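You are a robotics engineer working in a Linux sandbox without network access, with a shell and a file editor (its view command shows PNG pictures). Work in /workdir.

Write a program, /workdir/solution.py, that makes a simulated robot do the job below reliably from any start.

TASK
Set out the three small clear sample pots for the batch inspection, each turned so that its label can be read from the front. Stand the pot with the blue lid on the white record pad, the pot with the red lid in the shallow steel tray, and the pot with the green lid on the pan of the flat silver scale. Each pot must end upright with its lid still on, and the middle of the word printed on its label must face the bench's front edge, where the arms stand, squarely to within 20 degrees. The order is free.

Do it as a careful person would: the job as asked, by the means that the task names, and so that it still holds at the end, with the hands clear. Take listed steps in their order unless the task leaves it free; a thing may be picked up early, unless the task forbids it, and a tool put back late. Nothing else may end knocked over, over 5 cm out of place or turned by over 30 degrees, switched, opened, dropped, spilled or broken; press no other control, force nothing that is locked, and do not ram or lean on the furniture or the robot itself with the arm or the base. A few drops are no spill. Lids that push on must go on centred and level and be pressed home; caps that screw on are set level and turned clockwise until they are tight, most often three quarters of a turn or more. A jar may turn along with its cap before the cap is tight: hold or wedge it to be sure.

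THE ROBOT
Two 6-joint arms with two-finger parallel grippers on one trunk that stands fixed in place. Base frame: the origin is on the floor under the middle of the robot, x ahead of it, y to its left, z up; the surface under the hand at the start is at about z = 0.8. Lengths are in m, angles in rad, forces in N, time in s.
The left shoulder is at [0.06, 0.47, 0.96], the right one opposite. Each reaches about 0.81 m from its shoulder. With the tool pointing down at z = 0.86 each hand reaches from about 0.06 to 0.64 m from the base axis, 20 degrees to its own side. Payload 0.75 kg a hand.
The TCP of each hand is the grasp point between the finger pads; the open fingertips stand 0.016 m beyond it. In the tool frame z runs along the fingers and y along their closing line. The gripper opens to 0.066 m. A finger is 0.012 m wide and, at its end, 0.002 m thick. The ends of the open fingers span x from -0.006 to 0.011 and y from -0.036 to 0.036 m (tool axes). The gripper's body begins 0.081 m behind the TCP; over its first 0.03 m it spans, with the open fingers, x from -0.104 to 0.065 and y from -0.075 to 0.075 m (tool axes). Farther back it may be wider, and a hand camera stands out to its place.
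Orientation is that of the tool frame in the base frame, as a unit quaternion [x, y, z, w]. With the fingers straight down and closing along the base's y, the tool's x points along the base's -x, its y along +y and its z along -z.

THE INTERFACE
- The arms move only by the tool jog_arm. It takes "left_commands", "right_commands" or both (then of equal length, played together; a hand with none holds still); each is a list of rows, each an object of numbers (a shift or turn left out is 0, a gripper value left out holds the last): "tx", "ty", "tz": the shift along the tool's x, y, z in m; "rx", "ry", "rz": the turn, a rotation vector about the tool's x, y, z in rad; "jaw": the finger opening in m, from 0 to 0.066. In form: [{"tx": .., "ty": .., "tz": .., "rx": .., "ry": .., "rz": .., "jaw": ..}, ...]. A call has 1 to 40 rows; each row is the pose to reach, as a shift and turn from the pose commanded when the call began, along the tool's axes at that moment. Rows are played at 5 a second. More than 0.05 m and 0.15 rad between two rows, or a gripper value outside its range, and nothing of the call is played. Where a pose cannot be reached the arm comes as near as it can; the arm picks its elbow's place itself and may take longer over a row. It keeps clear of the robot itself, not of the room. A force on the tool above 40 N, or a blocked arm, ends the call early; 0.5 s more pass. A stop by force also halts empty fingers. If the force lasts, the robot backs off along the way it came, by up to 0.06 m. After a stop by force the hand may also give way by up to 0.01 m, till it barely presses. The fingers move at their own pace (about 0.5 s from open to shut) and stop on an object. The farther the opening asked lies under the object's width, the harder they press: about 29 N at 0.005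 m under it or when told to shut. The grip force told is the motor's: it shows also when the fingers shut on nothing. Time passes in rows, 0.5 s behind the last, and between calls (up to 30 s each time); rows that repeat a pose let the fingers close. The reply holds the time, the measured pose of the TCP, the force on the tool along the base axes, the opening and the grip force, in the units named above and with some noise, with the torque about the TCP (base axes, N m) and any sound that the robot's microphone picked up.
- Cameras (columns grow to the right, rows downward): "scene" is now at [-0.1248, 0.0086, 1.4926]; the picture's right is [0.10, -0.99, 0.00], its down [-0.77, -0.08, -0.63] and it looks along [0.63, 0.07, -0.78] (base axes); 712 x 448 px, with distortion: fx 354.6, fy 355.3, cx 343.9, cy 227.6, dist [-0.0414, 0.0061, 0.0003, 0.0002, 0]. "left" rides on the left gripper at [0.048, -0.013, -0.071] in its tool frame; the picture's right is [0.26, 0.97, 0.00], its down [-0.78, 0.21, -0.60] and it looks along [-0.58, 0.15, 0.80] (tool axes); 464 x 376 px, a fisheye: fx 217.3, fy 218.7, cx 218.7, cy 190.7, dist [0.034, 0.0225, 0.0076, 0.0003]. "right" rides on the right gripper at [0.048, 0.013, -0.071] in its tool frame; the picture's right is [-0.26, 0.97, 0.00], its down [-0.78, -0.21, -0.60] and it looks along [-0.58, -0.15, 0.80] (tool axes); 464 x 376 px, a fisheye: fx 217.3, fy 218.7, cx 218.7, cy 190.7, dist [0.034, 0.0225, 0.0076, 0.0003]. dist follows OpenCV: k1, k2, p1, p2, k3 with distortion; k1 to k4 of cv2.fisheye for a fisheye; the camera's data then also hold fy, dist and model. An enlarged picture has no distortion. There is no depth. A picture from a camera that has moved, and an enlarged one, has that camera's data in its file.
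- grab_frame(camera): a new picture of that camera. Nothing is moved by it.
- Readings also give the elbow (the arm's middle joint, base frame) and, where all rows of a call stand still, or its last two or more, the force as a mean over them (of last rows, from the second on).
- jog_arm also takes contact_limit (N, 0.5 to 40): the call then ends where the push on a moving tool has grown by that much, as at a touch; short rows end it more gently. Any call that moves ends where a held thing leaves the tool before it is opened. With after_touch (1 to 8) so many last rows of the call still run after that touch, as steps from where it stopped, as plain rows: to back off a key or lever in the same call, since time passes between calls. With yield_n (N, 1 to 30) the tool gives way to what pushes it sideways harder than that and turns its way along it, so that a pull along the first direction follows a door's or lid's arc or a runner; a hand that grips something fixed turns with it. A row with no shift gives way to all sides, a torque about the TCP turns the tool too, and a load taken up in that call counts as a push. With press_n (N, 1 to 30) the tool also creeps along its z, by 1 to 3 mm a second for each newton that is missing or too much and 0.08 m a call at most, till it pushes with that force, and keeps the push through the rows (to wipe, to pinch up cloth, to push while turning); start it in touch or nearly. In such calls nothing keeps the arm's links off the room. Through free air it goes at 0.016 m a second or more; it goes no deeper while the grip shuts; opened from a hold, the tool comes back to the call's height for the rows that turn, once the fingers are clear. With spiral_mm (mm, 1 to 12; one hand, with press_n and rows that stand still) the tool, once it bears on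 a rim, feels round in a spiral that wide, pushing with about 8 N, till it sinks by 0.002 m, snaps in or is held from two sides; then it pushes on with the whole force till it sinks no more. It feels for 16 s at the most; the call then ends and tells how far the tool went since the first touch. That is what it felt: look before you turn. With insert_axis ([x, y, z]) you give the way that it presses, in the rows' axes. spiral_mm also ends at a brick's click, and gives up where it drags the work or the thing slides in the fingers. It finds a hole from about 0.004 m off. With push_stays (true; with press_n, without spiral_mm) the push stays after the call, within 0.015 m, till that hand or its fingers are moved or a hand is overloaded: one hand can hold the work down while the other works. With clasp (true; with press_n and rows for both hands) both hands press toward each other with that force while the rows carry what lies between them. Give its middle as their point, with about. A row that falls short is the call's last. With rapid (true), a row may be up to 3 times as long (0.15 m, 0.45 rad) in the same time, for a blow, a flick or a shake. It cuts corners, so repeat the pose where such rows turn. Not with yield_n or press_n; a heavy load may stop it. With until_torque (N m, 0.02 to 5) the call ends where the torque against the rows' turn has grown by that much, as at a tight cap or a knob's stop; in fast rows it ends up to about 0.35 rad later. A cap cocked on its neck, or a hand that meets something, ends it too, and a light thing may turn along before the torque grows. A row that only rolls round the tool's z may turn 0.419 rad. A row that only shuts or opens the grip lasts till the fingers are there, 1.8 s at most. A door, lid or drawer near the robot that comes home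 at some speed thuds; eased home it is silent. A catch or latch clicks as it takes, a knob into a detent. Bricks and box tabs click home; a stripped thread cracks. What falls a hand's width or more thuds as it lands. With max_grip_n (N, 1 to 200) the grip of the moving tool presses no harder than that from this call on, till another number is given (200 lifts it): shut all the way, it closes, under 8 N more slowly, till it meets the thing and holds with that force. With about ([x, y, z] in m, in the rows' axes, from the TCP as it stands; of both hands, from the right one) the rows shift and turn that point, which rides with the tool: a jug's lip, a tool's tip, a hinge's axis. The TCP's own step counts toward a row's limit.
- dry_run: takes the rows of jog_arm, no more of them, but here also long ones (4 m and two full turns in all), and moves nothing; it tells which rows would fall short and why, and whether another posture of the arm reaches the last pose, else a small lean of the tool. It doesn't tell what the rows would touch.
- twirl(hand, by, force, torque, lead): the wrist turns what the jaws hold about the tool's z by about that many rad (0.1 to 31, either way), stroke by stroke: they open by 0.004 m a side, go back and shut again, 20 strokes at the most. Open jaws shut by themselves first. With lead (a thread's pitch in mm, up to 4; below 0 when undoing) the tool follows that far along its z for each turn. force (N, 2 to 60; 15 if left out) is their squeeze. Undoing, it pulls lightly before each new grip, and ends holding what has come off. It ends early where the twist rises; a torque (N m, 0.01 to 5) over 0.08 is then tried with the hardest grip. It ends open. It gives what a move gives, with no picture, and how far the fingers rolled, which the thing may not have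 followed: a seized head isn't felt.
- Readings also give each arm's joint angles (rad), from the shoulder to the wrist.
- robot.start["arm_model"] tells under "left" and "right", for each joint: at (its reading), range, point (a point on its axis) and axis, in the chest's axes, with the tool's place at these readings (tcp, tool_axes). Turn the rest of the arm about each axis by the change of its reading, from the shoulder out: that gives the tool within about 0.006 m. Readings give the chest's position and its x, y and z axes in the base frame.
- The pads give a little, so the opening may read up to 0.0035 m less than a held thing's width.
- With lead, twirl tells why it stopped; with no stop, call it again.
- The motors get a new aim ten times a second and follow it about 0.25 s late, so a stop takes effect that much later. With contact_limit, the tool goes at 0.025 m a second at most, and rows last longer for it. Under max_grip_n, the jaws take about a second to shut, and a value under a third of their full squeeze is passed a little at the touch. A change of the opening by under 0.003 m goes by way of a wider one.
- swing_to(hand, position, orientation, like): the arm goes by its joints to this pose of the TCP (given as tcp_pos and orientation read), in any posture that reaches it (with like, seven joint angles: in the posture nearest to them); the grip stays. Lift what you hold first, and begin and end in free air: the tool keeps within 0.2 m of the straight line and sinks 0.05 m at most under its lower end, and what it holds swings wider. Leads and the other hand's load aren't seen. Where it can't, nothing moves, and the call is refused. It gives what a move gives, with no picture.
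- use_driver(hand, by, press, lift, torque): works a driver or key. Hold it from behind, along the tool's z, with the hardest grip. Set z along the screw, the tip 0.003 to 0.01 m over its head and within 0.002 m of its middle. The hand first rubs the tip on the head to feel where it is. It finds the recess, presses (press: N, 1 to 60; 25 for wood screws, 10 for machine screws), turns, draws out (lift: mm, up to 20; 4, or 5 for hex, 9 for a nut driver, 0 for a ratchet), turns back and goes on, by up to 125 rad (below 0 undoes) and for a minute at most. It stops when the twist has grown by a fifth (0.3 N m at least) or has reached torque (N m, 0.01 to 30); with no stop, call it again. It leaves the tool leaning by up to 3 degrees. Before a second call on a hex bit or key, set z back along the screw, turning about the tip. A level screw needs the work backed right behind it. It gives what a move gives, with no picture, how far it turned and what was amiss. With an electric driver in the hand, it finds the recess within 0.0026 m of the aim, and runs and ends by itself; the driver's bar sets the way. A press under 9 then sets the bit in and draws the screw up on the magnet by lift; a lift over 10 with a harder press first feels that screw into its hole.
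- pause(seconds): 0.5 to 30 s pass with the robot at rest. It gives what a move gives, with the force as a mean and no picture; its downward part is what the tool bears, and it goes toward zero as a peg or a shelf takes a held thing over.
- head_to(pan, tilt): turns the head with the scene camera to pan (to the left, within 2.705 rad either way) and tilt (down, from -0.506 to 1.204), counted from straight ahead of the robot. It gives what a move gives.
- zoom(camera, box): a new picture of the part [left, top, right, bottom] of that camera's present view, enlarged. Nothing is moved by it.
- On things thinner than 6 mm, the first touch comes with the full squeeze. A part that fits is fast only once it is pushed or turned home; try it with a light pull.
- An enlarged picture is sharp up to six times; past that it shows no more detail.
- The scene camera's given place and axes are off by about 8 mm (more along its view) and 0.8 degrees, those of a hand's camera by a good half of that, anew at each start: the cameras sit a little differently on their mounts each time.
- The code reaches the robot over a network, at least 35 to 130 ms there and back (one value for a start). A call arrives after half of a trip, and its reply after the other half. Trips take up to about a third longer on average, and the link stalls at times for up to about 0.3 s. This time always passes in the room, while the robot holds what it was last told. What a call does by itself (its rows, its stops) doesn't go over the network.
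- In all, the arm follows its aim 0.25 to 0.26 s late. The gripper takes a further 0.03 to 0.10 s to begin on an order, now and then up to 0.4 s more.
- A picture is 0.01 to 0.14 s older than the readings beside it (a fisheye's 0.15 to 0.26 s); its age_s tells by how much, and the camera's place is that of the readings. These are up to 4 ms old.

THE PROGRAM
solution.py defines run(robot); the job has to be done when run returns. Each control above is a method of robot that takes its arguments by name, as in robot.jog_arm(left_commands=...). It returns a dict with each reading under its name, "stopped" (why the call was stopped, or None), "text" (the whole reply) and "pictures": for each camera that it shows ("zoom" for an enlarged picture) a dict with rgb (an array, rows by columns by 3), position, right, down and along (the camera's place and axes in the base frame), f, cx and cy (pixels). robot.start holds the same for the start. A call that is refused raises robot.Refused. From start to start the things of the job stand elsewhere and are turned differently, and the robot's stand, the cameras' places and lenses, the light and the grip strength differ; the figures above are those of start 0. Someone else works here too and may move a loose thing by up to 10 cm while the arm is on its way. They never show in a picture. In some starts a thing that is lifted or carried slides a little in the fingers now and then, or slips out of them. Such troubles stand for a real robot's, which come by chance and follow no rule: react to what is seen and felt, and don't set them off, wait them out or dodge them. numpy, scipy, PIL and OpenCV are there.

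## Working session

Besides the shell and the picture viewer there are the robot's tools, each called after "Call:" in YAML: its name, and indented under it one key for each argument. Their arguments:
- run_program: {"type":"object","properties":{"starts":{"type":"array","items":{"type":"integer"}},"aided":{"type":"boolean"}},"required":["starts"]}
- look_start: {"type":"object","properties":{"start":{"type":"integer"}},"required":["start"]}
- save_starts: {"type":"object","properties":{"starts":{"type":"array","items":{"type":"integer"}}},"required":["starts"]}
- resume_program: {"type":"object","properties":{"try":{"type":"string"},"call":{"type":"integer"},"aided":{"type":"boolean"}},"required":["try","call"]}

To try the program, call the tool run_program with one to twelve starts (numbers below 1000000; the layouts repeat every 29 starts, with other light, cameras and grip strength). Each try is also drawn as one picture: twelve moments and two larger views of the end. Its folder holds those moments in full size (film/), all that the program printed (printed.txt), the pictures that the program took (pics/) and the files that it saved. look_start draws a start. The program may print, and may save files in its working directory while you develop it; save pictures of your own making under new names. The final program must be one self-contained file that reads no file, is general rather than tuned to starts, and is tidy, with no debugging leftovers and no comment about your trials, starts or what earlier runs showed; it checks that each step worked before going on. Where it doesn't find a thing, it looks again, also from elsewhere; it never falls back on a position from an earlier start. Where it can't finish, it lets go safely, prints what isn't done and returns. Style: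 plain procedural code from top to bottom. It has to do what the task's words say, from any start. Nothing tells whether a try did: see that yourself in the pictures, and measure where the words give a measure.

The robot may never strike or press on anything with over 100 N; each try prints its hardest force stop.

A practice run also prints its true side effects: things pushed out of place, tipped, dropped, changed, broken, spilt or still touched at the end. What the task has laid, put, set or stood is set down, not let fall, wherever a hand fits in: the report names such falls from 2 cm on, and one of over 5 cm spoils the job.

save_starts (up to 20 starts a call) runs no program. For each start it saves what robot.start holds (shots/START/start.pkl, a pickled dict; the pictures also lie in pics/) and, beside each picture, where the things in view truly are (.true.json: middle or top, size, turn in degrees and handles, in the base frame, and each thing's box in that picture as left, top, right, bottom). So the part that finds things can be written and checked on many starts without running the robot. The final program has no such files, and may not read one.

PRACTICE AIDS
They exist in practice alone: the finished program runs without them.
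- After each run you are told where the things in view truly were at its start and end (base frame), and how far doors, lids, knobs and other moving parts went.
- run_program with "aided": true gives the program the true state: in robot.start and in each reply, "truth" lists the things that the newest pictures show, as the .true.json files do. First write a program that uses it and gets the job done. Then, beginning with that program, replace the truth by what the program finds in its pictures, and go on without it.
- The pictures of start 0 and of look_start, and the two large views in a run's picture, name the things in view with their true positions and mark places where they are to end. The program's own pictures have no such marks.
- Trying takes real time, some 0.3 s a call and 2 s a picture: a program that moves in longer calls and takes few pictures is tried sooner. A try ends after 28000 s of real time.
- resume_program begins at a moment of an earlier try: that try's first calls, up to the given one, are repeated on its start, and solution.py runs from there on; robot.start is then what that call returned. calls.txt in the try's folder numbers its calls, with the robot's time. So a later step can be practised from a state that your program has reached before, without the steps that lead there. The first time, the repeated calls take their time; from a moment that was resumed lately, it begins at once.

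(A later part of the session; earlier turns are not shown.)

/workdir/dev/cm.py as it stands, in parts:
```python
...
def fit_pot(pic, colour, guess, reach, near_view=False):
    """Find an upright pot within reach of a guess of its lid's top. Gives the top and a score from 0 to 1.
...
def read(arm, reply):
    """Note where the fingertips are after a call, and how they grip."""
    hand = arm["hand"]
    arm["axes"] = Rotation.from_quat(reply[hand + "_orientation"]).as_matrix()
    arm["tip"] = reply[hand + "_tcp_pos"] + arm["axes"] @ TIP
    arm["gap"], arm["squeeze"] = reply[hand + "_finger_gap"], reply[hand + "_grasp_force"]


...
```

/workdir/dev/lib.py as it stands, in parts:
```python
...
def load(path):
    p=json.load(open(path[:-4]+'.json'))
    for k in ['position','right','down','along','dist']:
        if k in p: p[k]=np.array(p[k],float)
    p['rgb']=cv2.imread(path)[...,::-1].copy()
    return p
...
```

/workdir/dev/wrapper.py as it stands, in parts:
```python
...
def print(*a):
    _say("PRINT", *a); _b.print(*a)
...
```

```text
truly, at the end (base frame, m): retain pot middle [0.27, 0.122, 0.849], turned -90.0 degrees; batch record pad middle [0.269, 0.122, 0.804], turned -103.0 degrees; reject pot middle [0.347, -0.081, 0.845], turned -90.0 degrees; steel tray middle [0.342, -0.082, 0.809], turned -50.0 degrees; quality sample pot middle [0.387, -0.308, 0.859], turned -90.0 degrees; check scale pan top [0.388, -0.31, 0.818], turned -90.0 degrees; green pot lid middle [0.387, -0.308, 0.897], turned -90.0 degrees; check scale tare button middle [0.284, -0.365, 0.819], slid to -0.0 (shut 0.0, open 0.002); check scale middle [0.37, -0.31, 0.809], turned -90.0 degrees; row lifter switch middle [0.312, -0.745, 0.888], turned to 45.0 degrees (shut -45.0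, open 45.0); pre-inked stamp middle [0.435, 0.62, 0.833], turned -84.0 degrees; red emergency stop button middle [0.407, -0.745, 0.907], slid to 0.0 (shut 0.0, open 0.007); green start button middle [0.53, 0.568, 0.86], slid to -0.0 (shut 0.0, open 0.004); blue pot lid middle [0.27, 0.122, 0.887], turned -90.0 degrees; leak tester lid middle [0.576, 0.64, 0.914], turned to -0.0 degrees (shut 0.0, open 105.0); nest stops switch middle [0.312, -0.835, 0.888], turned to -45.0 degrees (shut -45.0, open 45.0)
truly, parts that move: check scale tare button slides from 0 (shut) to 2 (open) mm: -0 at the start, -0 to -0 on the way, -0 at the end; row lifter switch turns from -45 (shut) to 45 (open) degrees: 45 at the start, 45 to 45 on the way, 45 at the end; red emergency stop button slides from 0 (shut) to 7 (open) mm: 0 at the start, 0 to 0 on the way, 0 at the end; nest stops switch turns from -45 (shut) to 45 (open) degrees: -45 at the start, -45 to -45 on the way, -45 at the end; blue reset button slides from 0 (shut) to 4 (open) mm: -0 at the start, -0 to -0 on the way, -0 at the end; green start button slides from 0 (shut) to 4 (open) mm: -0 at the start, -0 to -0 on the way, -0 at the end; leak tester lid turns from 0 (shut) to 105 (open) degrees: -0 at the start, -0 to -0 on the way, -0 at the end

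start 416: the program ran to its end; ended at 168 s after 120 calls; force stops 0; side effects: none; picture: runs/018_start416/film.png
truly, at the start (base frame, m): retain pot middle [0.48, 0.15, 0.841], turned -35.0 degrees; batch record pad middle [0.338, 0.12, 0.804], turned 101.0 degrees; reject pot middle [0.52, -0.04, 0.841], turned -145.0 degrees; steel tray middle [0.358, -0.098, 0.809], turned -5.0 degrees; quality sample pot middle [0.575, -0.157, 0.841], turned -35.0 degrees; check scale pan top [0.388, -0.26, 0.818], turned -90.0 degrees; check scale middle [0.37, -0.26, 0.809], turned -90.0 degrees; blue pot lid middle [0.48, 0.15, 0.879], turned -35.0 degrees; check scale tare button middle [0.284, -0.315, 0.819], slid to -0.0 (shut 0.0, open 0.002); red pot lid middle [0.52, -0.04, 0.879], turned -145.0 degrees; green pot lid middle [0.575, -0.157, 0.879], turned -35.0 degrees; green capped syringe middle [0.575, 0.17, 0.837], turned -90.0 degrees; grey capped syringe middle [0.575, 0.195, 0.837], turned -90.0 degrees; blue sample rack middle [0.575, 0.22, 0.817], turned -90.0 degrees
truly, at the end (base frame, m): retain pot middle [0.34, 0.119, 0.849], turned -90.0 degrees; batch record pad middle [0.338, 0.119, 0.804], turned 101.0 degrees; reject pot middle [0.362, -0.094, 0.845], turned -91.0 degrees; steel tray middle [0.358, -0.098, 0.809], turned -5.0 degrees; quality sample pot middle [0.386, -0.256, 0.859], turned -90.0 degrees; check scale pan top [0.388, -0.26, 0.818], turned -90.0 degrees; row lifter switch middle [0.312, -0.695, 0.888], turned to 45.0 degrees (shut -45.0, open 45.0); check scale tare button middle [0.284, -0.315, 0.819], slid to -0.0 (shut 0.0, open 0.002); green pot lid middle [0.386, -0.256, 0.897], turned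 -90.0 degrees; red emergency stop button middle [0.407, -0.695, 0.907], slid to 0.0 (shut 0.0, open 0.007); check scale middle [0.37, -0.26, 0.809], turned -90.0 degrees; nest stops switch middle [0.312, -0.785, 0.888], turned to -45.0 degrees (shut -45.0, open 45.0); pre-inked stamp middle [0.435, 0.67, 0.833], turned -84.0 degrees; green start button middle [0.53, 0.618, 0.86], slid to -0.0 (shut 0.0, open 0.004); blue reset button middle [0.405, -0.785, 0.885], slid to -0.0 (shut 0.0, open 0.004); blue pot lid middle [0.34, 0.119, 0.887], turned -90.0 degrees
truly, parts that move: check scale tare button slides from 0 (shut) to 2 (open) mm: -0 at the start, -0 to -0 on the way, -0 at the end; green start button slides from 0 (shut) to 4 (open) mm: -0 at the start, -0 to -0 on the way, -0 at the end; leak tester lid turns from 0 (shut) to 105 (open) degrees: -0 at the start, -0 to -0 on the way, -0 at the end; row lifter switch turns from -45 (shut) to 45 (open) degrees: 45 at the start, 45 to 45 on the way, 45 at the end; red emergency stop button slides from 0 (shut) to 7 (open) mm: 0 at the start, 0 to 0 on the way, 0 at the end; nest stops switch turns from -45 (shut) to 45 (open) degrees: -45 at the start, -45 to -45 on the way, -45 at the end; blue reset button slides from 0 (shut) to 4 (open) mm: -0 at the start, -0 to -0 on the way, -0 at the end

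start 417: the program ran to its end; ended at 176 s after 124 calls; force stops 0; side effects: none; picture: runs/018_start417/film.png
truly, at the start (base frame, m): retain pot middle [0.53, 0.15, 0.841], turned -35.0 degrees; batch record pad middle [0.333, 0.14, 0.804], turned -95.0 degrees; reject pot middle [0.57, -0.04, 0.841], turned -145.0 degrees; steel tray middle [0.383, -0.042, 0.809], turned 175.0 degrees; quality sample pot middle [0.625, -0.157, 0.841], turned -35.0 degrees; check scale pan top [0.438, -0.26, 0.818], turned -90.0 degrees; pre-inked stamp middle [0.485, 0.67, 0.833], turned -84.0 degrees; check scale tare button middle [0.334, -0.315, 0.819], slid to -0.0 (shut 0.0, open 0.002); check scale middle [0.42, -0.26, 0.809], turned -90.0 degrees; green start button middle [0.58, 0.618, 0.86], slid to -0.0 (shut 0.0, open 0.004); leak tester lid middle [0.626, 0.69, 0.914], turned to -0.0 degrees (shut 0.0, open 105.0); green pot lid middle [0.625, -0.157, 0.879], turned -35.0 degrees; red pot lid middle [0.57, -0.04, 0.879], turned -145.0 degrees; top left drawer middle [0.443, 0.737, 0.668], slid to 0.0 (shut 0.0, open 0.36); sponge middle [0.68, 0.83, 0.816]; spray bottle trigger middle [0.664, 0.976, 1.025], turned to -0.0 degrees (shut 0.0, open 20.0)
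truly, at the end (base frame, m): retain pot middle [0.336, 0.139, 0.849], turned -89.0 degrees; batch record pad middle [0.333, 0.14, 0.804], turned -95.0 degrees; reject pot middle [0.387, -0.047, 0.845], turned -89.0 degrees; steel tray middle [0.383, -0.042, 0.809], turned 175.0 degrees; quality sample pot middle [0.438, -0.255, 0.859], turned -88.0 degrees; check scale pan top [0.438, -0.26, 0.818], turned -90.0 degrees; row lifter switch middle [0.362, -0.695, 0.888], turned to 45.0 degrees (shut -45.0, open 45.0); check scale tare button middle [0.334, -0.315, 0.819], slid to -0.0 (shut 0.0, open 0.002); green pot lid middle [0.438, -0.255, 0.897], turned -88.0 degrees; red emergency stop button middle [0.457, -0.695, 0.907], slid to 0.0 (shut 0.0, open 0.007); check scale middle [0.42, -0.26, 0.809], turned -90.0 degrees; nest stops switch middle [0.362, -0.785, 0.888], turned to -45.0 degrees (shut -45.0, open 45.0); blue pot lid middle [0.336, 0.139, 0.887], turned -89.0 degrees; pre-inked stamp middle [0.485, 0.67, 0.833], turned -84.0 degrees; green start button middle [0.58, 0.618, 0.86], slid to -0.0 (shut 0.0, open 0.004)
truly, parts that move: check scale tare button slides from 0 (shut) to 2 (open) mm: -0 at the start, -0 to -0 on the way, -0 at the end; green start button slides from 0 (shut) to 4 (open) mm: -0 at the start, -0 to -0 on the way, -0 at the end; leak tester lid turns from 0 (shut) to 105 (open) degrees: -0 at the start, -0 to -0 on the way, -0 at the end; top left drawer slides from 0 (shut) to 360 (open) mm: 0 at the start, 0 to 0 on the way, 0 at the end; spray bottle trigger turns from 0 (shut) to 20 (open) degrees: -0 at the start, -0 to -0 on the way, -0 at the end; row lifter switch turns from -45 (shut) to 45 (open) degrees: 45 at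 the start, 45 to 45 on the way, 45 at the end; red emergency stop button slides from 0 (shut) to 7 (open) mm: 0 at the start, 0 to 0 on the way, 0 at the end; nest stops switch turns from -45 (shut) to 45 (open) degrees: -45 at the start, -45 to -45 on the way, -45 at the end

start 418: the program ran to its end; ended at 176 s after 127 calls; force stops 0; side effects: none; picture: runs/018_start418/film.png
truly, at the start (base frame, m): retain pot middle [0.53, 0.2, 0.841], turned -35.0 degrees; batch record pad middle [0.321, 0.205, 0.804], turned -94.0 degrees; reject pot middle [0.57, 0.01, 0.841], turned -145.0 degrees; steel tray middle [0.355, -0.011, 0.809], turned 118.0 degrees; quality sample pot middle [0.625, -0.107, 0.841], turned -35.0 degrees; check scale pan top [0.438, -0.21, 0.818], turned -90.0 degrees; blue pot lid middle [0.53, 0.2, 0.879], turned -35.0 degrees; red pot lid middle [0.57, 0.01, 0.879], turned -145.0 degrees; green capped syringe middle [0.625, 0.22, 0.837], turned -90.0 degrees; grey capped syringe middle [0.625, 0.245, 0.837], turned -90.0 degrees; check scale tare button middle [0.334, -0.265, 0.819], slid to -0.0 (shut 0.0, open 0.002); check scale middle [0.42, -0.21, 0.809], turned -90.0 degrees; blue sample rack middle [0.625, 0.27, 0.817], turned -90.0 degrees; green pot lid middle [0.625, -0.107, 0.879], turned -35.0 degrees; syringe middle [0.783, 0.168, 0.884], turned -90.0 degrees; syringe middle [0.783, 0.202, 0.884], turned -90.0 degrees
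truly, at the end (base frame, m): retain pot middle [0.323, 0.201, 0.849], turned -90.0 degrees; batch record pad middle [0.321, 0.205, 0.804], turned -94.0 degrees; reject pot middle [0.342, -0.005, 0.845], turned -87.0 degrees; steel tray middle [0.355, -0.011, 0.809], turned 118.0 degrees; quality sample pot middle [0.438, -0.211, 0.859], turned -90.0 degrees; check scale pan top [0.438, -0.21, 0.818], turned -90.0 degrees; row lifter switch middle [0.362, -0.645, 0.888], turned to 45.0 degrees (shut -45.0, open 45.0); red emergency stop button middle [0.457, -0.645, 0.907], slid to 0.0 (shut 0.0, open 0.007); blue pot lid middle [0.323, 0.201, 0.887], turned -90.0 degrees; check scale tare button middle [0.334, -0.265, 0.819], slid to -0.0 (shut 0.0, open 0.002); nest stops switch middle [0.362, -0.735, 0.888], turned to -45.0 degrees (shut -45.0, open 45.0); green pot lid middle [0.438, -0.211, 0.897], turned -90.0 degrees; blue reset button middle [0.455, -0.735, 0.885], slid to -0.0 (shut 0.0, open 0.004); check scale middle [0.42, -0.21, 0.809], turned -90.0 degrees; front belt switch middle [0.362, -0.825, 0.888], turned to 0.0 degrees (shut -50.0, open 50.0); pre-inked stamp middle [0.485, 0.72, 0.833], turned -84.0 degrees
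truly, parts that move: check scale tare button slides from 0 (shut) to 2 (open) mm: -0 at the start, -0 to -0 on the way, -0 at the end; row lifter switch turns from -45 (shut) to 45 (open) degrees: 45 at the start, 45 to 45 on the way, 45 at the end; red emergency stop button slides from 0 (shut) to 7 (open) mm: 0 at the start, 0 to 0 on the way, 0 at the end; nest stops switch turns from -45 (shut) to 45 (open) degrees: -45 at the start, -45 to -45 on the way, -45 at the end; front belt switch turns from -50 (shut) to 50 (open) degrees: 0 at the start, 0 to 0 on the way, 0 at the end; blue reset button slides from 0 (shut) to 4 (open) mm: -0 at the start, -0 to -0 on the way, -0 at the end; green start button slides from 0 (shut) to 4 (open) mm: -0 at the start, -0 to -0 on the way, -0 at the end; front conveyor belt slides from -1 (shut) to 1 (open) mm: 0 at the start, 0 to 0 on the way, 0 at the end

start 419: the program ran to its end; ended at 172 s after 128 calls; force stops 0; side effects: none; picture: runs/018_start419/film.png
truly, at the start (base frame, m): retain pot middle [0.48, 0.15, 0.841], turned -35.0 degrees; batch record pad middle [0.363, 0.249, 0.804], turned -87.0 degrees; reject pot middle [0.52, -0.04, 0.841], turned -145.0 degrees; steel tray middle [0.343, -0.058, 0.809], turned 76.0 degrees; quality sample pot middle [0.575, -0.157, 0.841], turned -35.0 degrees; check scale pan top [0.388, -0.26, 0.818], turned -90.0 degrees; blue pot lid middle [0.48, 0.15, 0.879], turned -35.0 degrees; red pot lid middle [0.52, -0.04, 0.879], turned -145.0 degrees; green capped syringe middle [0.575, 0.17, 0.837], turned -90.0 degrees; check scale middle [0.37, -0.26, 0.809], turned -90.0 degrees; grey capped syringe middle [0.575, 0.195, 0.837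], turned -90.0 degrees; check scale tare button middle [0.284, -0.315, 0.819], slid to -0.0 (shut 0.0, open 0.002); blue sample rack middle [0.575, 0.22, 0.817], turned -90.0 degrees; green pot lid middle [0.575, -0.157, 0.879], turned -35.0 degrees
truly, at the end (base frame, m): retain pot middle [0.364, 0.256, 0.849], turned -91.0 degrees; batch record pad middle [0.364, 0.248, 0.804], turned -87.0 degrees; reject pot middle [0.335, -0.056, 0.845], turned -90.0 degrees; steel tray middle [0.343, -0.058, 0.809], turned 76.0 degrees; quality sample pot middle [0.388, -0.26, 0.859], turned -91.0 degrees; check scale pan top [0.388, -0.26, 0.818], turned -90.0 degrees; check scale tare button middle [0.284, -0.315, 0.819], slid to -0.0 (shut 0.0, open 0.002); row lifter switch middle [0.312, -0.695, 0.888], turned to 45.0 degrees (shut -45.0, open 45.0); green pot lid middle [0.388, -0.26, 0.897], turned -91.0 degrees; blue pot lid middle [0.364, 0.256, 0.887], turned -91.0 degrees; red emergency stop button middle [0.407, -0.695, 0.907], slid to 0.0 (shut 0.0, open 0.007); check scale middle [0.37, -0.26, 0.809], turned -90.0 degrees; pre-inked stamp middle [0.435, 0.67, 0.833], turned -84.0 degrees; nest stops switch middle [0.312, -0.785, 0.888], turned to -45.0 degrees (shut -45.0, open 45.0); green start button middle [0.53, 0.618, 0.86], slid to -0.0 (shut 0.0, open 0.004); blue reset button middle [0.405, -0.785, 0.885], slid to -0.0 (shut 0.0, open 0.004)
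truly, parts that move: check scale tare button slides from 0 (shut) to 2 (open) mm: -0 at the start, -0 to -0 on the way, -0 at the end; green start button slides from 0 (shut) to 4 (open) mm: -0 at the start, -0 to -0 on the way, -0 at the end; row lifter switch turns from -45 (shut) to 45 (open) degrees: 45 at the start, 45 to 45 on the way, 45 at the end; red emergency stop button slides from 0 (shut) to 7 (open) mm: 0 at the start, 0 to 0 on the way, 0 at the end; nest stops switch turns from -45 (shut) to 45 (open) degrees: -45 at the start, -45 to -45 on the way, -45 at the end; blue reset button slides from 0 (shut) to 4 (open) mm: -0 at the start, -0 to -0 on the way, -0 at the end; leak tester lid turns from 0 (shut) to 105 (open) degrees: -0 at the start, -0 to -0 on the way, -0 at the end; front conveyor belt slides from -1 (shut) to 1 (open) mm: 0 at the start, 0 to 0 on the way, 0 at the end

start 420: the program ran to its end; ended at 164 s after 123 calls; force stops 0; side effects: none; picture: runs/018_start420/film.png
truly, at the start (base frame, m): retain pot middle [0.48, 0.15, 0.841], turned -35.0 degrees; batch record pad middle [0.409, 0.291, 0.804], turned 35.0 degrees; reject pot middle [0.52, -0.04, 0.841], turned -145.0 degrees; steel tray middle [0.299, -0.067, 0.809], turned -5.0 degrees; quality sample pot middle [0.575, -0.157, 0.841], turned -35.0 degrees; check scale pan top [0.388, -0.26, 0.818], turned -90.0 degrees; check scale middle [0.37, -0.26, 0.809], turned -90.0 degrees; red pot lid middle [0.52, -0.04, 0.879], turned -145.0 degrees; green pot lid middle [0.575, -0.157, 0.879], turned -35.0 degrees; check scale tare button middle [0.284, -0.315, 0.819], slid to -0.0 (shut 0.0, open 0.002); blue pot lid middle [0.48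, 0.15, 0.879], turned -35.0 degrees; green capped syringe middle [0.575, 0.17, 0.837], turned -90.0 degrees; grey capped syringe middle [0.575, 0.195, 0.837], turned -90.0 degrees; blue sample rack middle [0.575, 0.22, 0.817], turned -90.0 degrees
truly, at the end (base frame, m): retain pot middle [0.414, 0.296, 0.849], turned -90.0 degrees; batch record pad middle [0.411, 0.289, 0.804], turned 36.0 degrees; reject pot middle [0.306, -0.068, 0.845], turned -90.0 degrees; steel tray middle [0.299, -0.067, 0.809], turned -5.0 degrees; quality sample pot middle [0.388, -0.258, 0.859], turned -89.0 degrees; check scale pan top [0.388, -0.26, 0.818], turned -90.0 degrees; row lifter switch middle [0.312, -0.695, 0.888], turned to 45.0 degrees (shut -45.0, open 45.0); check scale tare button middle [0.284, -0.315, 0.819], slid to -0.0 (shut 0.0, open 0.002); blue pot lid middle [0.414, 0.296, 0.887], turned -90.0 degrees; green pot lid middle [0.388, -0.258, 0.897], turned -89.0 degrees; red emergency stop button middle [0.407, -0.695, 0.907], slid to 0.0 (shut 0.0, open 0.007); check scale middle [0.37, -0.26, 0.809], turned -90.0 degrees; nest stops switch middle [0.312, -0.785, 0.888], turned to -45.0 degrees (shut -45.0, open 45.0); pre-inked stamp middle [0.435, 0.67, 0.833], turned -84.0 degrees; green start button middle [0.53, 0.618, 0.86], slid to -0.0 (shut 0.0, open 0.004); blue reset button middle [0.405, -0.785, 0.885], slid to -0.0 (shut 0.0, open 0.004)
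truly, parts that move: check scale tare button slides from 0 (shut) to 2 (open) mm: -0 at the start, -0 to -0 on the way, -0 at the end; leak tester lid turns from 0 (shut) to 105 (open) degrees: -0 at the start, -0 to -0 on the way, -0 at the end; row lifter switch turns from -45 (shut) to 45 (open) degrees: 45 at the start, 45 to 45 on the way, 45 at the end; red emergency stop button slides from 0 (shut) to 7 (open) mm: 0 at the start, 0 to 0 on the way, 0 at the end; nest stops switch turns from -45 (shut) to 45 (open) degrees: -45 at the start, -45 to -45 on the way, -45 at the end; green start button slides from 0 (shut) to 4 (open) mm: -0 at the start, -0 to -0 on the way, -0 at the end; blue reset button slides from 0 (shut) to 4 (open) mm: -0 at the start, -0 to -0 on the way, -0 at the end; front conveyor belt slides from -1 (shut) to 1 (open) mm: 0 at the start, 0 to 0 on the way, 0 at the end

start 421: the program ran to its end; ended at 166 s after 122 calls; force stops 0; side effects: none; picture: runs/018_start421/film.png
truly, at the start (base frame, m): retain pot middle [0.48, 0.1, 0.841], turned -35.0 degrees; batch record pad middle [0.369, 0.23, 0.804], turned 166.0 degrees; reject pot middle [0.52, -0.09, 0.841], turned -145.0 degrees; steel tray middle [0.319, -0.106, 0.809], turned 83.0 degrees; quality sample pot middle [0.575, -0.207, 0.841], turned -35.0 degrees; check scale pan top [0.388, -0.31, 0.818], turned -90.0 degrees; blue pot lid middle [0.48, 0.1, 0.879], turned -35.0 degrees; check scale middle [0.37, -0.31, 0.809], turned -90.0 degrees; check scale tare button middle [0.284, -0.365, 0.819], slid to -0.0 (shut 0.0, open 0.002); red pot lid middle [0.52, -0.09, 0.879], turned -145.0 degrees; green capped syringe middle [0.575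, 0.12, 0.837], turned -90.0 degrees; green pot lid middle [0.575, -0.207, 0.879], turned -35.0 degrees; grey capped syringe middle [0.575, 0.145, 0.837], turned -90.0 degrees; blue sample rack middle [0.575, 0.17, 0.817], turned -90.0 degrees
truly, at the end (base frame, m): retain pot middle [0.376, 0.237, 0.849], turned -90.0 degrees; batch record pad middle [0.37, 0.229, 0.804], turned 166.0 degrees; reject pot middle [0.315, -0.104, 0.845], turned -90.0 degrees; steel tray middle [0.319, -0.106, 0.809], turned 83.0 degrees; quality sample pot middle [0.39, -0.31, 0.859], turned -92.0 degrees; check scale pan top [0.388, -0.31, 0.818], turned -90.0 degrees; green pot lid middle [0.39, -0.31, 0.897], turned -92.0 degrees; check scale tare button middle [0.284, -0.365, 0.819], slid to -0.0 (shut 0.0, open 0.002); blue pot lid middle [0.376, 0.237, 0.887], turned -90.0 degrees; check scale middle [0.37, -0.31, 0.809], turned -90.0 degrees; row lifter switch middle [0.312, -0.745, 0.888], turned to 45.0 degrees (shut -45.0, open 45.0); pre-inked stamp middle [0.435, 0.62, 0.833], turned -84.0 degrees; red emergency stop button middle [0.407, -0.745, 0.907], slid to 0.0 (shut 0.0, open 0.007); green start button middle [0.53, 0.568, 0.86], slid to -0.0 (shut 0.0, open 0.004); leak tester lid middle [0.576, 0.64, 0.914], turned to -0.0 degrees (shut 0.0, open 105.0); red pot lid middle [0.315, -0.104, 0.883], turned -90.0 degrees
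truly, parts that move: check scale tare button slides from 0 (shut) to 2 (open) mm: -0 at the start, -0 to -0 on the way, -0 at the end; leak tester lid turns from 0 (shut) to 105 (open) degrees: -0 at the start, -0 to -0 on the way, -0 at the end; row lifter switch turns from -45 (shut) to 45 (open) degrees: 45 at the start, 45 to 45 on the way, 45 at the end; red emergency stop button slides from 0 (shut) to 7 (open) mm: 0 at the start, 0 to 0 on the way, 0 at the end; nest stops switch turns from -45 (shut) to 45 (open) degrees: -45 at the start, -45 to -45 on the way, -45 at the end; blue reset button slides from 0 (shut) to 4 (open) mm: -0 at the start, -0 to -0 on the way, -0 at the end; green start button slides from 0 (shut) to 4 (open) mm: -0 at the start, -0 to -0 on the way, -0 at the end

start 422: the program ran to its end; ended at 164 s after 126 calls; force stops 0; side effects: none; picture: runs/018_start422/film.png
truly, at the start (base frame, m): retain pot middle [0.48, 0.1, 0.841], turned -35.0 degrees; batch record pad middle [0.308, 0.082, 0.804], turned -100.0 degrees; reject pot middle [0.52, -0.09, 0.841], turned -145.0 degrees; steel tray middle [0.32, -0.107, 0.809], turned -159.0 degrees; quality sample pot middle [0.575, -0.207, 0.841], turned -35.0 degrees; check scale pan top [0.388, -0.31, 0.818], turned -90.0 degrees; blue pot lid middle [0.48, 0.1, 0.879], turned -35.0 degrees; check scale middle [0.37, -0.31, 0.809], turned -90.0 degrees; green pot lid middle [0.575, -0.207, 0.879], turned -35.0 degrees; check scale tare button middle [0.284, -0.365, 0.819], slid to -0.0 (shut 0.0, open 0.002); red pot lid middle [0.52, -0.09, 0.879], turned -145.0 degrees; green capped syringe middle [0.575, 0.12, 0.837], turned -90.0 degrees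; grey capped syringe middle [0.575, 0.145, 0.837], turned -90.0 degrees; blue sample rack middle [0.575, 0.17, 0.817], turned -90.0 degrees; syringe middle [0.733, -0.277, 0.884], turned -90.0 degrees; syringe middle [0.733, -0.242, 0.884], turned -90.0 degrees
truly, at the end (base frame, m): retain pot middle [0.309, 0.074, 0.849], turned -89.0 degrees; batch record pad middle [0.308, 0.082, 0.804], turned -100.0 degrees; reject pot middle [0.319, -0.107, 0.845], turned -89.0 degrees; steel tray middle [0.32, -0.107, 0.809], turned -159.0 degrees; quality sample pot middle [0.391, -0.309, 0.859], turned -88.0 degrees; check scale pan top [0.388, -0.31, 0.818], turned -90.0 degrees; green pot lid middle [0.391, -0.309, 0.897], turned -88.0 degrees; check scale tare button middle [0.284, -0.365, 0.819], slid to -0.0 (shut 0.0, open 0.002); check scale middle [0.37, -0.31, 0.809], turned -90.0 degrees; row lifter switch middle [0.312, -0.745, 0.888], turned to 45.0 degrees (shut -45.0, open 45.0); pre-inked stamp middle [0.435, 0.62, 0.833], turned -84.0 degrees; red emergency stop button middle [0.407, -0.745, 0.907], slid to 0.0 (shut 0.0, open 0.007); green start button middle [0.53, 0.568, 0.86], slid to -0.0 (shut 0.0, open 0.004); leak tester lid middle [0.576, 0.64, 0.914], turned to -0.0 degrees (shut 0.0, open 105.0); nest stops switch middle [0.312, -0.835, 0.888], turned to -45.0 degrees (shut -45.0, open 45.0); red pot lid middle [0.319, -0.107, 0.883], turned -89.0 degrees
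truly, parts that move: check scale tare button slides from 0 (shut) to 2 (open) mm: -0 at the start, -0 to -0 on the way, -0 at the end; row lifter switch turns from -45 (shut) to 45 (open) degrees: 45 at the start, 45 to 45 on the way, 45 at the end; red emergency stop button slides from 0 (shut) to 7 (open) mm: 0 at the start, 0 to 0 on the way, 0 at the end; green start button slides from 0 (shut) to 4 (open) mm: -0 at the start, -0 to -0 on the way, -0 at the end; leak tester lid turns from 0 (shut) to 105 (open) degrees: -0 at the start, -0 to -0 on the way, -0 at the end; nest stops switch turns from -45 (shut) to 45 (open) degrees: -45 at the start, -45 to -45 on the way, -45 at the end; blue reset button slides from 0 (shut) to 4 (open) mm: -0 at the start, -0 to -0 on the way, -0 at the end

start 423: the program ran to its end; ended at 173 s after 122 calls; force stops 0; side effects: none; picture: runs/018_start423/film.png
truly, at the start (base frame, m): retain pot middle [0.48, 0.15, 0.841], turned -35.0 degrees; batch record pad middle [0.283, 0.263, 0.804], turned 48.0 degrees; reject pot middle [0.52, -0.04, 0.841], turned -145.0 degrees; steel tray middle [0.285, -0.059, 0.809], turned -91.0 degrees; quality sample pot middle [0.575, -0.157, 0.841], turned -35.0 degrees; check scale pan top [0.388, -0.26, 0.818], turned -90.0 degrees; blue pot lid middle [0.48, 0.15, 0.879], turned -35.0 degrees; check scale middle [0.37, -0.26, 0.809], turned -90.0 degrees; check scale tare button middle [0.284, -0.315, 0.819], slid to -0.0 (shut 0.0, open 0.002); red pot lid middle [0.52, -0.04, 0.879], turned -145.0 degrees; green pot lid middle [0.575, -0.157, 0.879], turned -35.0 degrees; green capped syringe middle [0.575, 0.17, 0.837], turned -90.0 degrees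; grey capped syringe middle [0.575, 0.195, 0.837], turned -90.0 degrees; blue sample rack middle [0.575, 0.22, 0.817], turned -90.0 degrees; syringe middle [0.733, 0.152, 0.884], turned -90.0 degrees; syringe middle [0.753, 0.152, 0.884], turned -90.0 degrees
truly, at the end (base frame, m): retain pot middle [0.284, 0.271, 0.849], turned -91.0 degrees; batch record pad middle [0.283, 0.263, 0.804], turned 48.0 degrees; reject pot middle [0.288, -0.064, 0.845], turned -92.0 degrees; steel tray middle [0.285, -0.059, 0.809], turned -91.0 degrees; quality sample pot middle [0.388, -0.255, 0.859], turned -89.0 degrees; check scale pan top [0.388, -0.26, 0.818], turned -90.0 degrees; blue pot lid middle [0.284, 0.271, 0.887], turned -91.0 degrees; row lifter switch middle [0.312, -0.695, 0.888], turned to 45.0 degrees (shut -45.0, open 45.0); check scale tare button middle [0.284, -0.315, 0.819], slid to -0.0 (shut 0.0, open 0.002); green pot lid middle [0.388, -0.255, 0.897], turned -89.0 degrees; red emergency stop button middle [0.407, -0.695, 0.907], slid to 0.0 (shut 0.0, open 0.007); check scale middle [0.37, -0.26, 0.809], turned -90.0 degrees; nest stops switch middle [0.312, -0.785, 0.888], turned to -45.0 degrees (shut -45.0, open 45.0); pre-inked stamp middle [0.435, 0.67, 0.833], turned -84.0 degrees; green start button middle [0.53, 0.618, 0.86], slid to -0.0 (shut 0.0, open 0.004); blue reset button middle [0.405, -0.785, 0.885], slid to -0.0 (shut 0.0, open 0.004)
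truly, parts that move: check scale tare button slides from 0 (shut) to 2 (open) mm: -0 at the start, -0 to -0 on the way, -0 at the end; green start button slides from 0 (shut) to 4 (open) mm: -0 at the start, -0 to -0 on the way, -0 at the end; leak tester lid turns from 0 (shut) to 105 (open) degrees: -0 at the start, -0 to -0 on the way, -0 at the end; row lifter switch turns from -45 (shut) to 45 (open) degrees: 45 at the start, 45 to 45 on the way, 45 at the end; red emergency stop button slides from 0 (shut) to 7 (open) mm: 0 at the start, 0 to 0 on the way, 0 at the end; nest stops switch turns from -45 (shut) to 45 (open) degrees: -45 at the start, -45 to -45 on the way, -45 at the end; blue reset button slides from 0 (shut) to 4 (open) mm: -0 at the start, -0 to -0 on the way, -0 at the end
```

```bash
cd /workdir; python3 - <<'EOF'
import pickle,numpy as np,glob,re,sys
sys.path.insert(0,'dev'); import cm
from scipy.spatial.transform import Rotation as R
def tip(r,h): return np.array(r[h+'_tcp_pos'])+R.from_quat(r[h+'_orientation']).as_matrix()@cm.TIP
for d in sorted(glob.glob('runs/012_start*'))+sorted(glob.glob('runs/016_start*')):
    L=pickle.load(open(d+'/log.pkl','rb')); T=open(d+'/trace.txt').read().split('\n')
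    col=None
    for i,l in enumerate(T):
        w=l.split()
        if len(w)<3: continue
        if w[1]=='plan_transfer': col,hand,lean=w[2],w[3],w[w.index('lean')+1]
        if col!='red': continue
        n=int(w[0][1:-1]); nums=lambda s:np.array(list(map(float,re.findall(r'-?\d+',re.findall(r'\[([-\d ]+)\]',s)[1]))))
        if w[1]=='fit_stripe': st=nums(l)
        if w[1]=='fit_place' and w[2]=='tray' and w[4]=='8': pl=nums(l)
        if w[1]=='line_up':
            a=[r for k,kw,r in L[:n] if k=='jog_arm'][-1]; pl0=pl
        if w[1]=='touch_down':
            js=[r for k,kw,r in L[:n] if k=='jog_arm']; b=js[-1]
            k0=[j for j,r in enumerate(js) if r is a][0]
            fin=[nums(x) for x in T[i:] if 'fit_pot red near' in x][0]
            pl1=[nums(x) for x in T[i:] if 'fit_place tray range 8' in x][0]
            wide=[nums(x) for x in T[i:] if 'fit_pot red  ' in x][0]
            print(d[5:],hand,lean,'miss at line-up',(st[:2]-pl0),'first step',np.round(1000*(tip(js[k0+1],hand)-tip(a,hand))[:2]),'all descent',np.round(1000*(tip(b,hand)-tip(a,hand))[:2]),'final',wide[:2]-pl1)
EOF
```

```text
012_start300 right 25 miss at line-up [3. 1.] first step [-2. -0.] all descent [-2.  2.] final [2. 3.]
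012_start301 right 35 miss at line-up [-4.  0.] first step [-0.  0.] all descent [1. 2.] final [ 8. -1.]
012_start302 right 45 miss at line-up [-2. -1.] first step [-3. -1.] all descent [-3.  2.] final [-9.  2.]
012_start303 right 25 miss at line-up [-1. -2.] first step [-1. -1.] all descent [-0.  2.] final [2. 3.]
012_start304 right 25 miss at line-up [ 2. -5.] first step [-2. -0.] all descent [-1.  2.] final [ 6. -5.]
012_start305 right 20 miss at line-up [0. 0.] first step [-1. -1.] all descent [-2.  1.] final [1. 2.]
012_start306 right 20 miss at line-up [ 4. -3.] first step [-2. -1.] all descent [-1.  1.] final [15. -2.]
012_start307 right 25 miss at line-up [ 6. -3.] first step [-1. -0.] all descent [-1.  1.] final [13. -3.]
012_start308 right 35 miss at line-up [-2.  0.] first step [-2. -1.] all descent [-0.  2.] final [5. 2.]
012_start309 left 25 miss at line-up [3. 1.] first step [0. 2.] all descent [3. 1.] final [ 3. -4.]
012_start310 right 45 miss at line-up [5. 4.] first step [-3. -2.] all descent [-2.  2.] final [3. 6.]
012_start311 right 25 miss at line-up [-2.  0.] first step [-2. -2.] all descent [-1.  2.] final [0. 1.]
016_start300 right 25 miss at line-up [1. 3.] first step [-2. -1.] all descent [-1.  1.] final [3. 5.]
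016_start302 right 45 miss at line-up [-3.  1.] first step [-2. -1.] all descent [-1.  2.] final [-6.  6.]
016_start304 right 25 miss at line-up [2. 2.] first step [0. 0.] all descent [1. 2.] final [8. 3.]
016_start306 right 20 miss at line-up [-1.  1.] first step [-2. -3.] all descent [-1. -1.] final [ 3. -3.]
016_start308 right 40 miss at line-up [-2. -1.] first step [-2.  0.] all descent [-0.  2.] final [ 4. -1.]
016_start309 left 30 miss at line-up [-2. -1.] first step [-0.  2.] all descent [ 2. -0.] final [-1. -8.]
```

View /workdir/runs/018_start413/film.png

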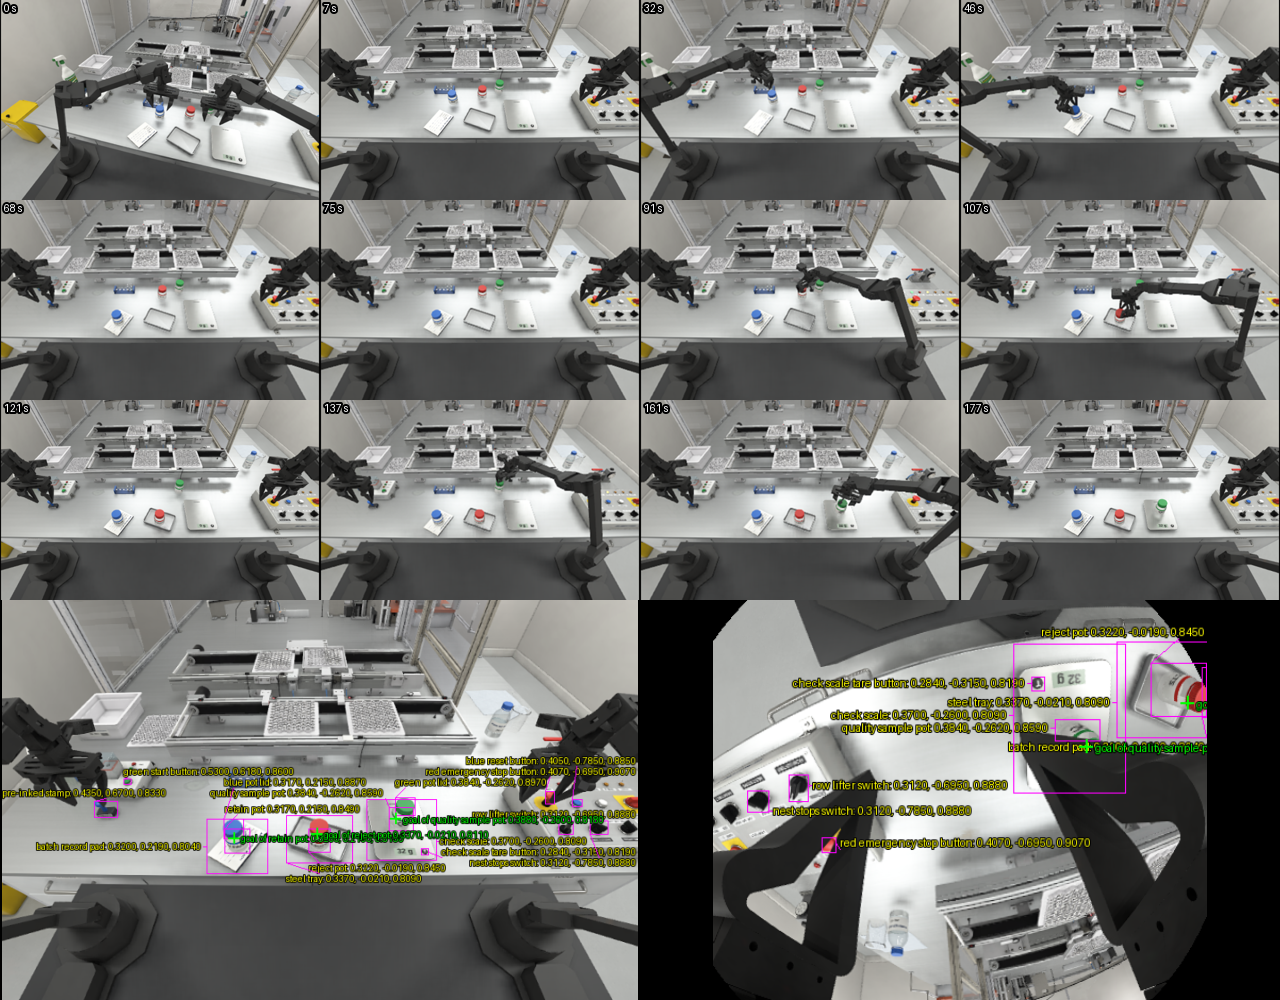

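```bash
cd /workdir; cat > dev/slides.py <<'EOF'
"""From the saved hand pictures of a run: how far the lid's top is over the fingertips, per transfer (mm)."""
import sys,glob,json,cv2,numpy as np
sys.path.insert(0,'/workdir/dev'); import cm
CAM={'left':([0.048,-0.013,-0.071],[[0.26,0.97,0],[-0.78,0.21,-0.60],[-0.58,0.15,0.80]]),'right':([0.048,0.013,-0.071],[[-0.26,0.97,0],[-0.78,-0.21,-0.60],[-0.58,-0.15,0.80]])}
for d in sys.argv[1:]:
    out=[];prev=None
    for f in sorted(glob.glob(d+'/pics/*_left.json')+glob.glob(d+'/pics/*_right.json')):
        if '/000_' in f or 'true' in f: continue
        p=json.load(open(f)); p={k:(np.array(v) if isinstance(v,list) else v) for k,v in p.items()}
        p['rgb']=cv2.imread(f[:-5]+'.png')[...,::-1].copy()
        off,ax=CAM[f.split('_')[-1][:-5]]
        u,_,vt=np.linalg.svd(np.array([p['right'],p['down'],p['along']]).T@np.array(ax)); A=u@vt
        tip=p['position']-A@off+A@cm.TIP
        best=max(((c,)+cm.fit_pot(p,c,tip+[0,0,0.010],0.016,True) for c in cm.GOALS),key=lambda r:r[2])
        h=1000*(best[1]-tip)[2]
        if best[2]<0.55 or h<-3: continue
        if best[0]!=prev: out.append('| '+best[0]); prev=best[0]
        out.append('%.0f'%h)
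    print(d.split('/')[-1],' '.join(out),'printed:',repr(open(d+'/printed.txt').read()[:200]))
EOF
python3 dev/slides.py runs/012_start309 runs/018_start4*
```

```text
012_start309 | blue 13 12 12 7 7 7 | red 14 14 14 14 14 14 | green 14 14 15 15 15 14 printed: 'transfers: 3\n'
018_start412 | blue 14 14 14 14 14 | red 10 10 10 10 | green 12 12 12 11 11 printed: ''
018_start413 | blue 15 15 16 15 15 | red 14 16 16 16 15 15 | green 15 13 13 13 13 13 printed: ''
018_start414 | blue 20 20 20 20 20 | red 13 13 13 13 12 | green 13 13 13 12 printed: ''
018_start415 | blue 22 22 22 22 22 | red 13 13 13 12 | green 16 16 16 16 15 15 printed: ''
018_start416 | blue 21 22 22 22 | red 20 20 20 20 | green 20 18 17 17 17 printed: ''
018_start417 | blue 19 19 19 19 19 | red 18 18 18 18 | green 19 19 19 18 18 printed: ''
018_start418 | blue 14 13 13 13 13 | red 18 18 18 18 | green 20 20 20 20 20 printed: ''
018_start419 | blue -0 24 24 24 24 | red 18 18 18 17 18 | green 18 18 18 18 17 18 printed: ''
018_start420 | blue 17 17 17 16 | red 15 14 15 14 | green 13 14 14 13 13 printed: ''
018_start421 | blue 19 18 19 18 | red 14 14 14 14 14 | green 15 15 16 15 printed: ''
018_start422 | blue -3 17 23 23 22 22 22 | red 17 17 17 17 | green 19 20 20 20 19 printed: ''
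018_start423 | blue 18 14 12 12 13 12 | red 17 16 16 16 | green -2 18 18 18 17 17 printed: ''
```

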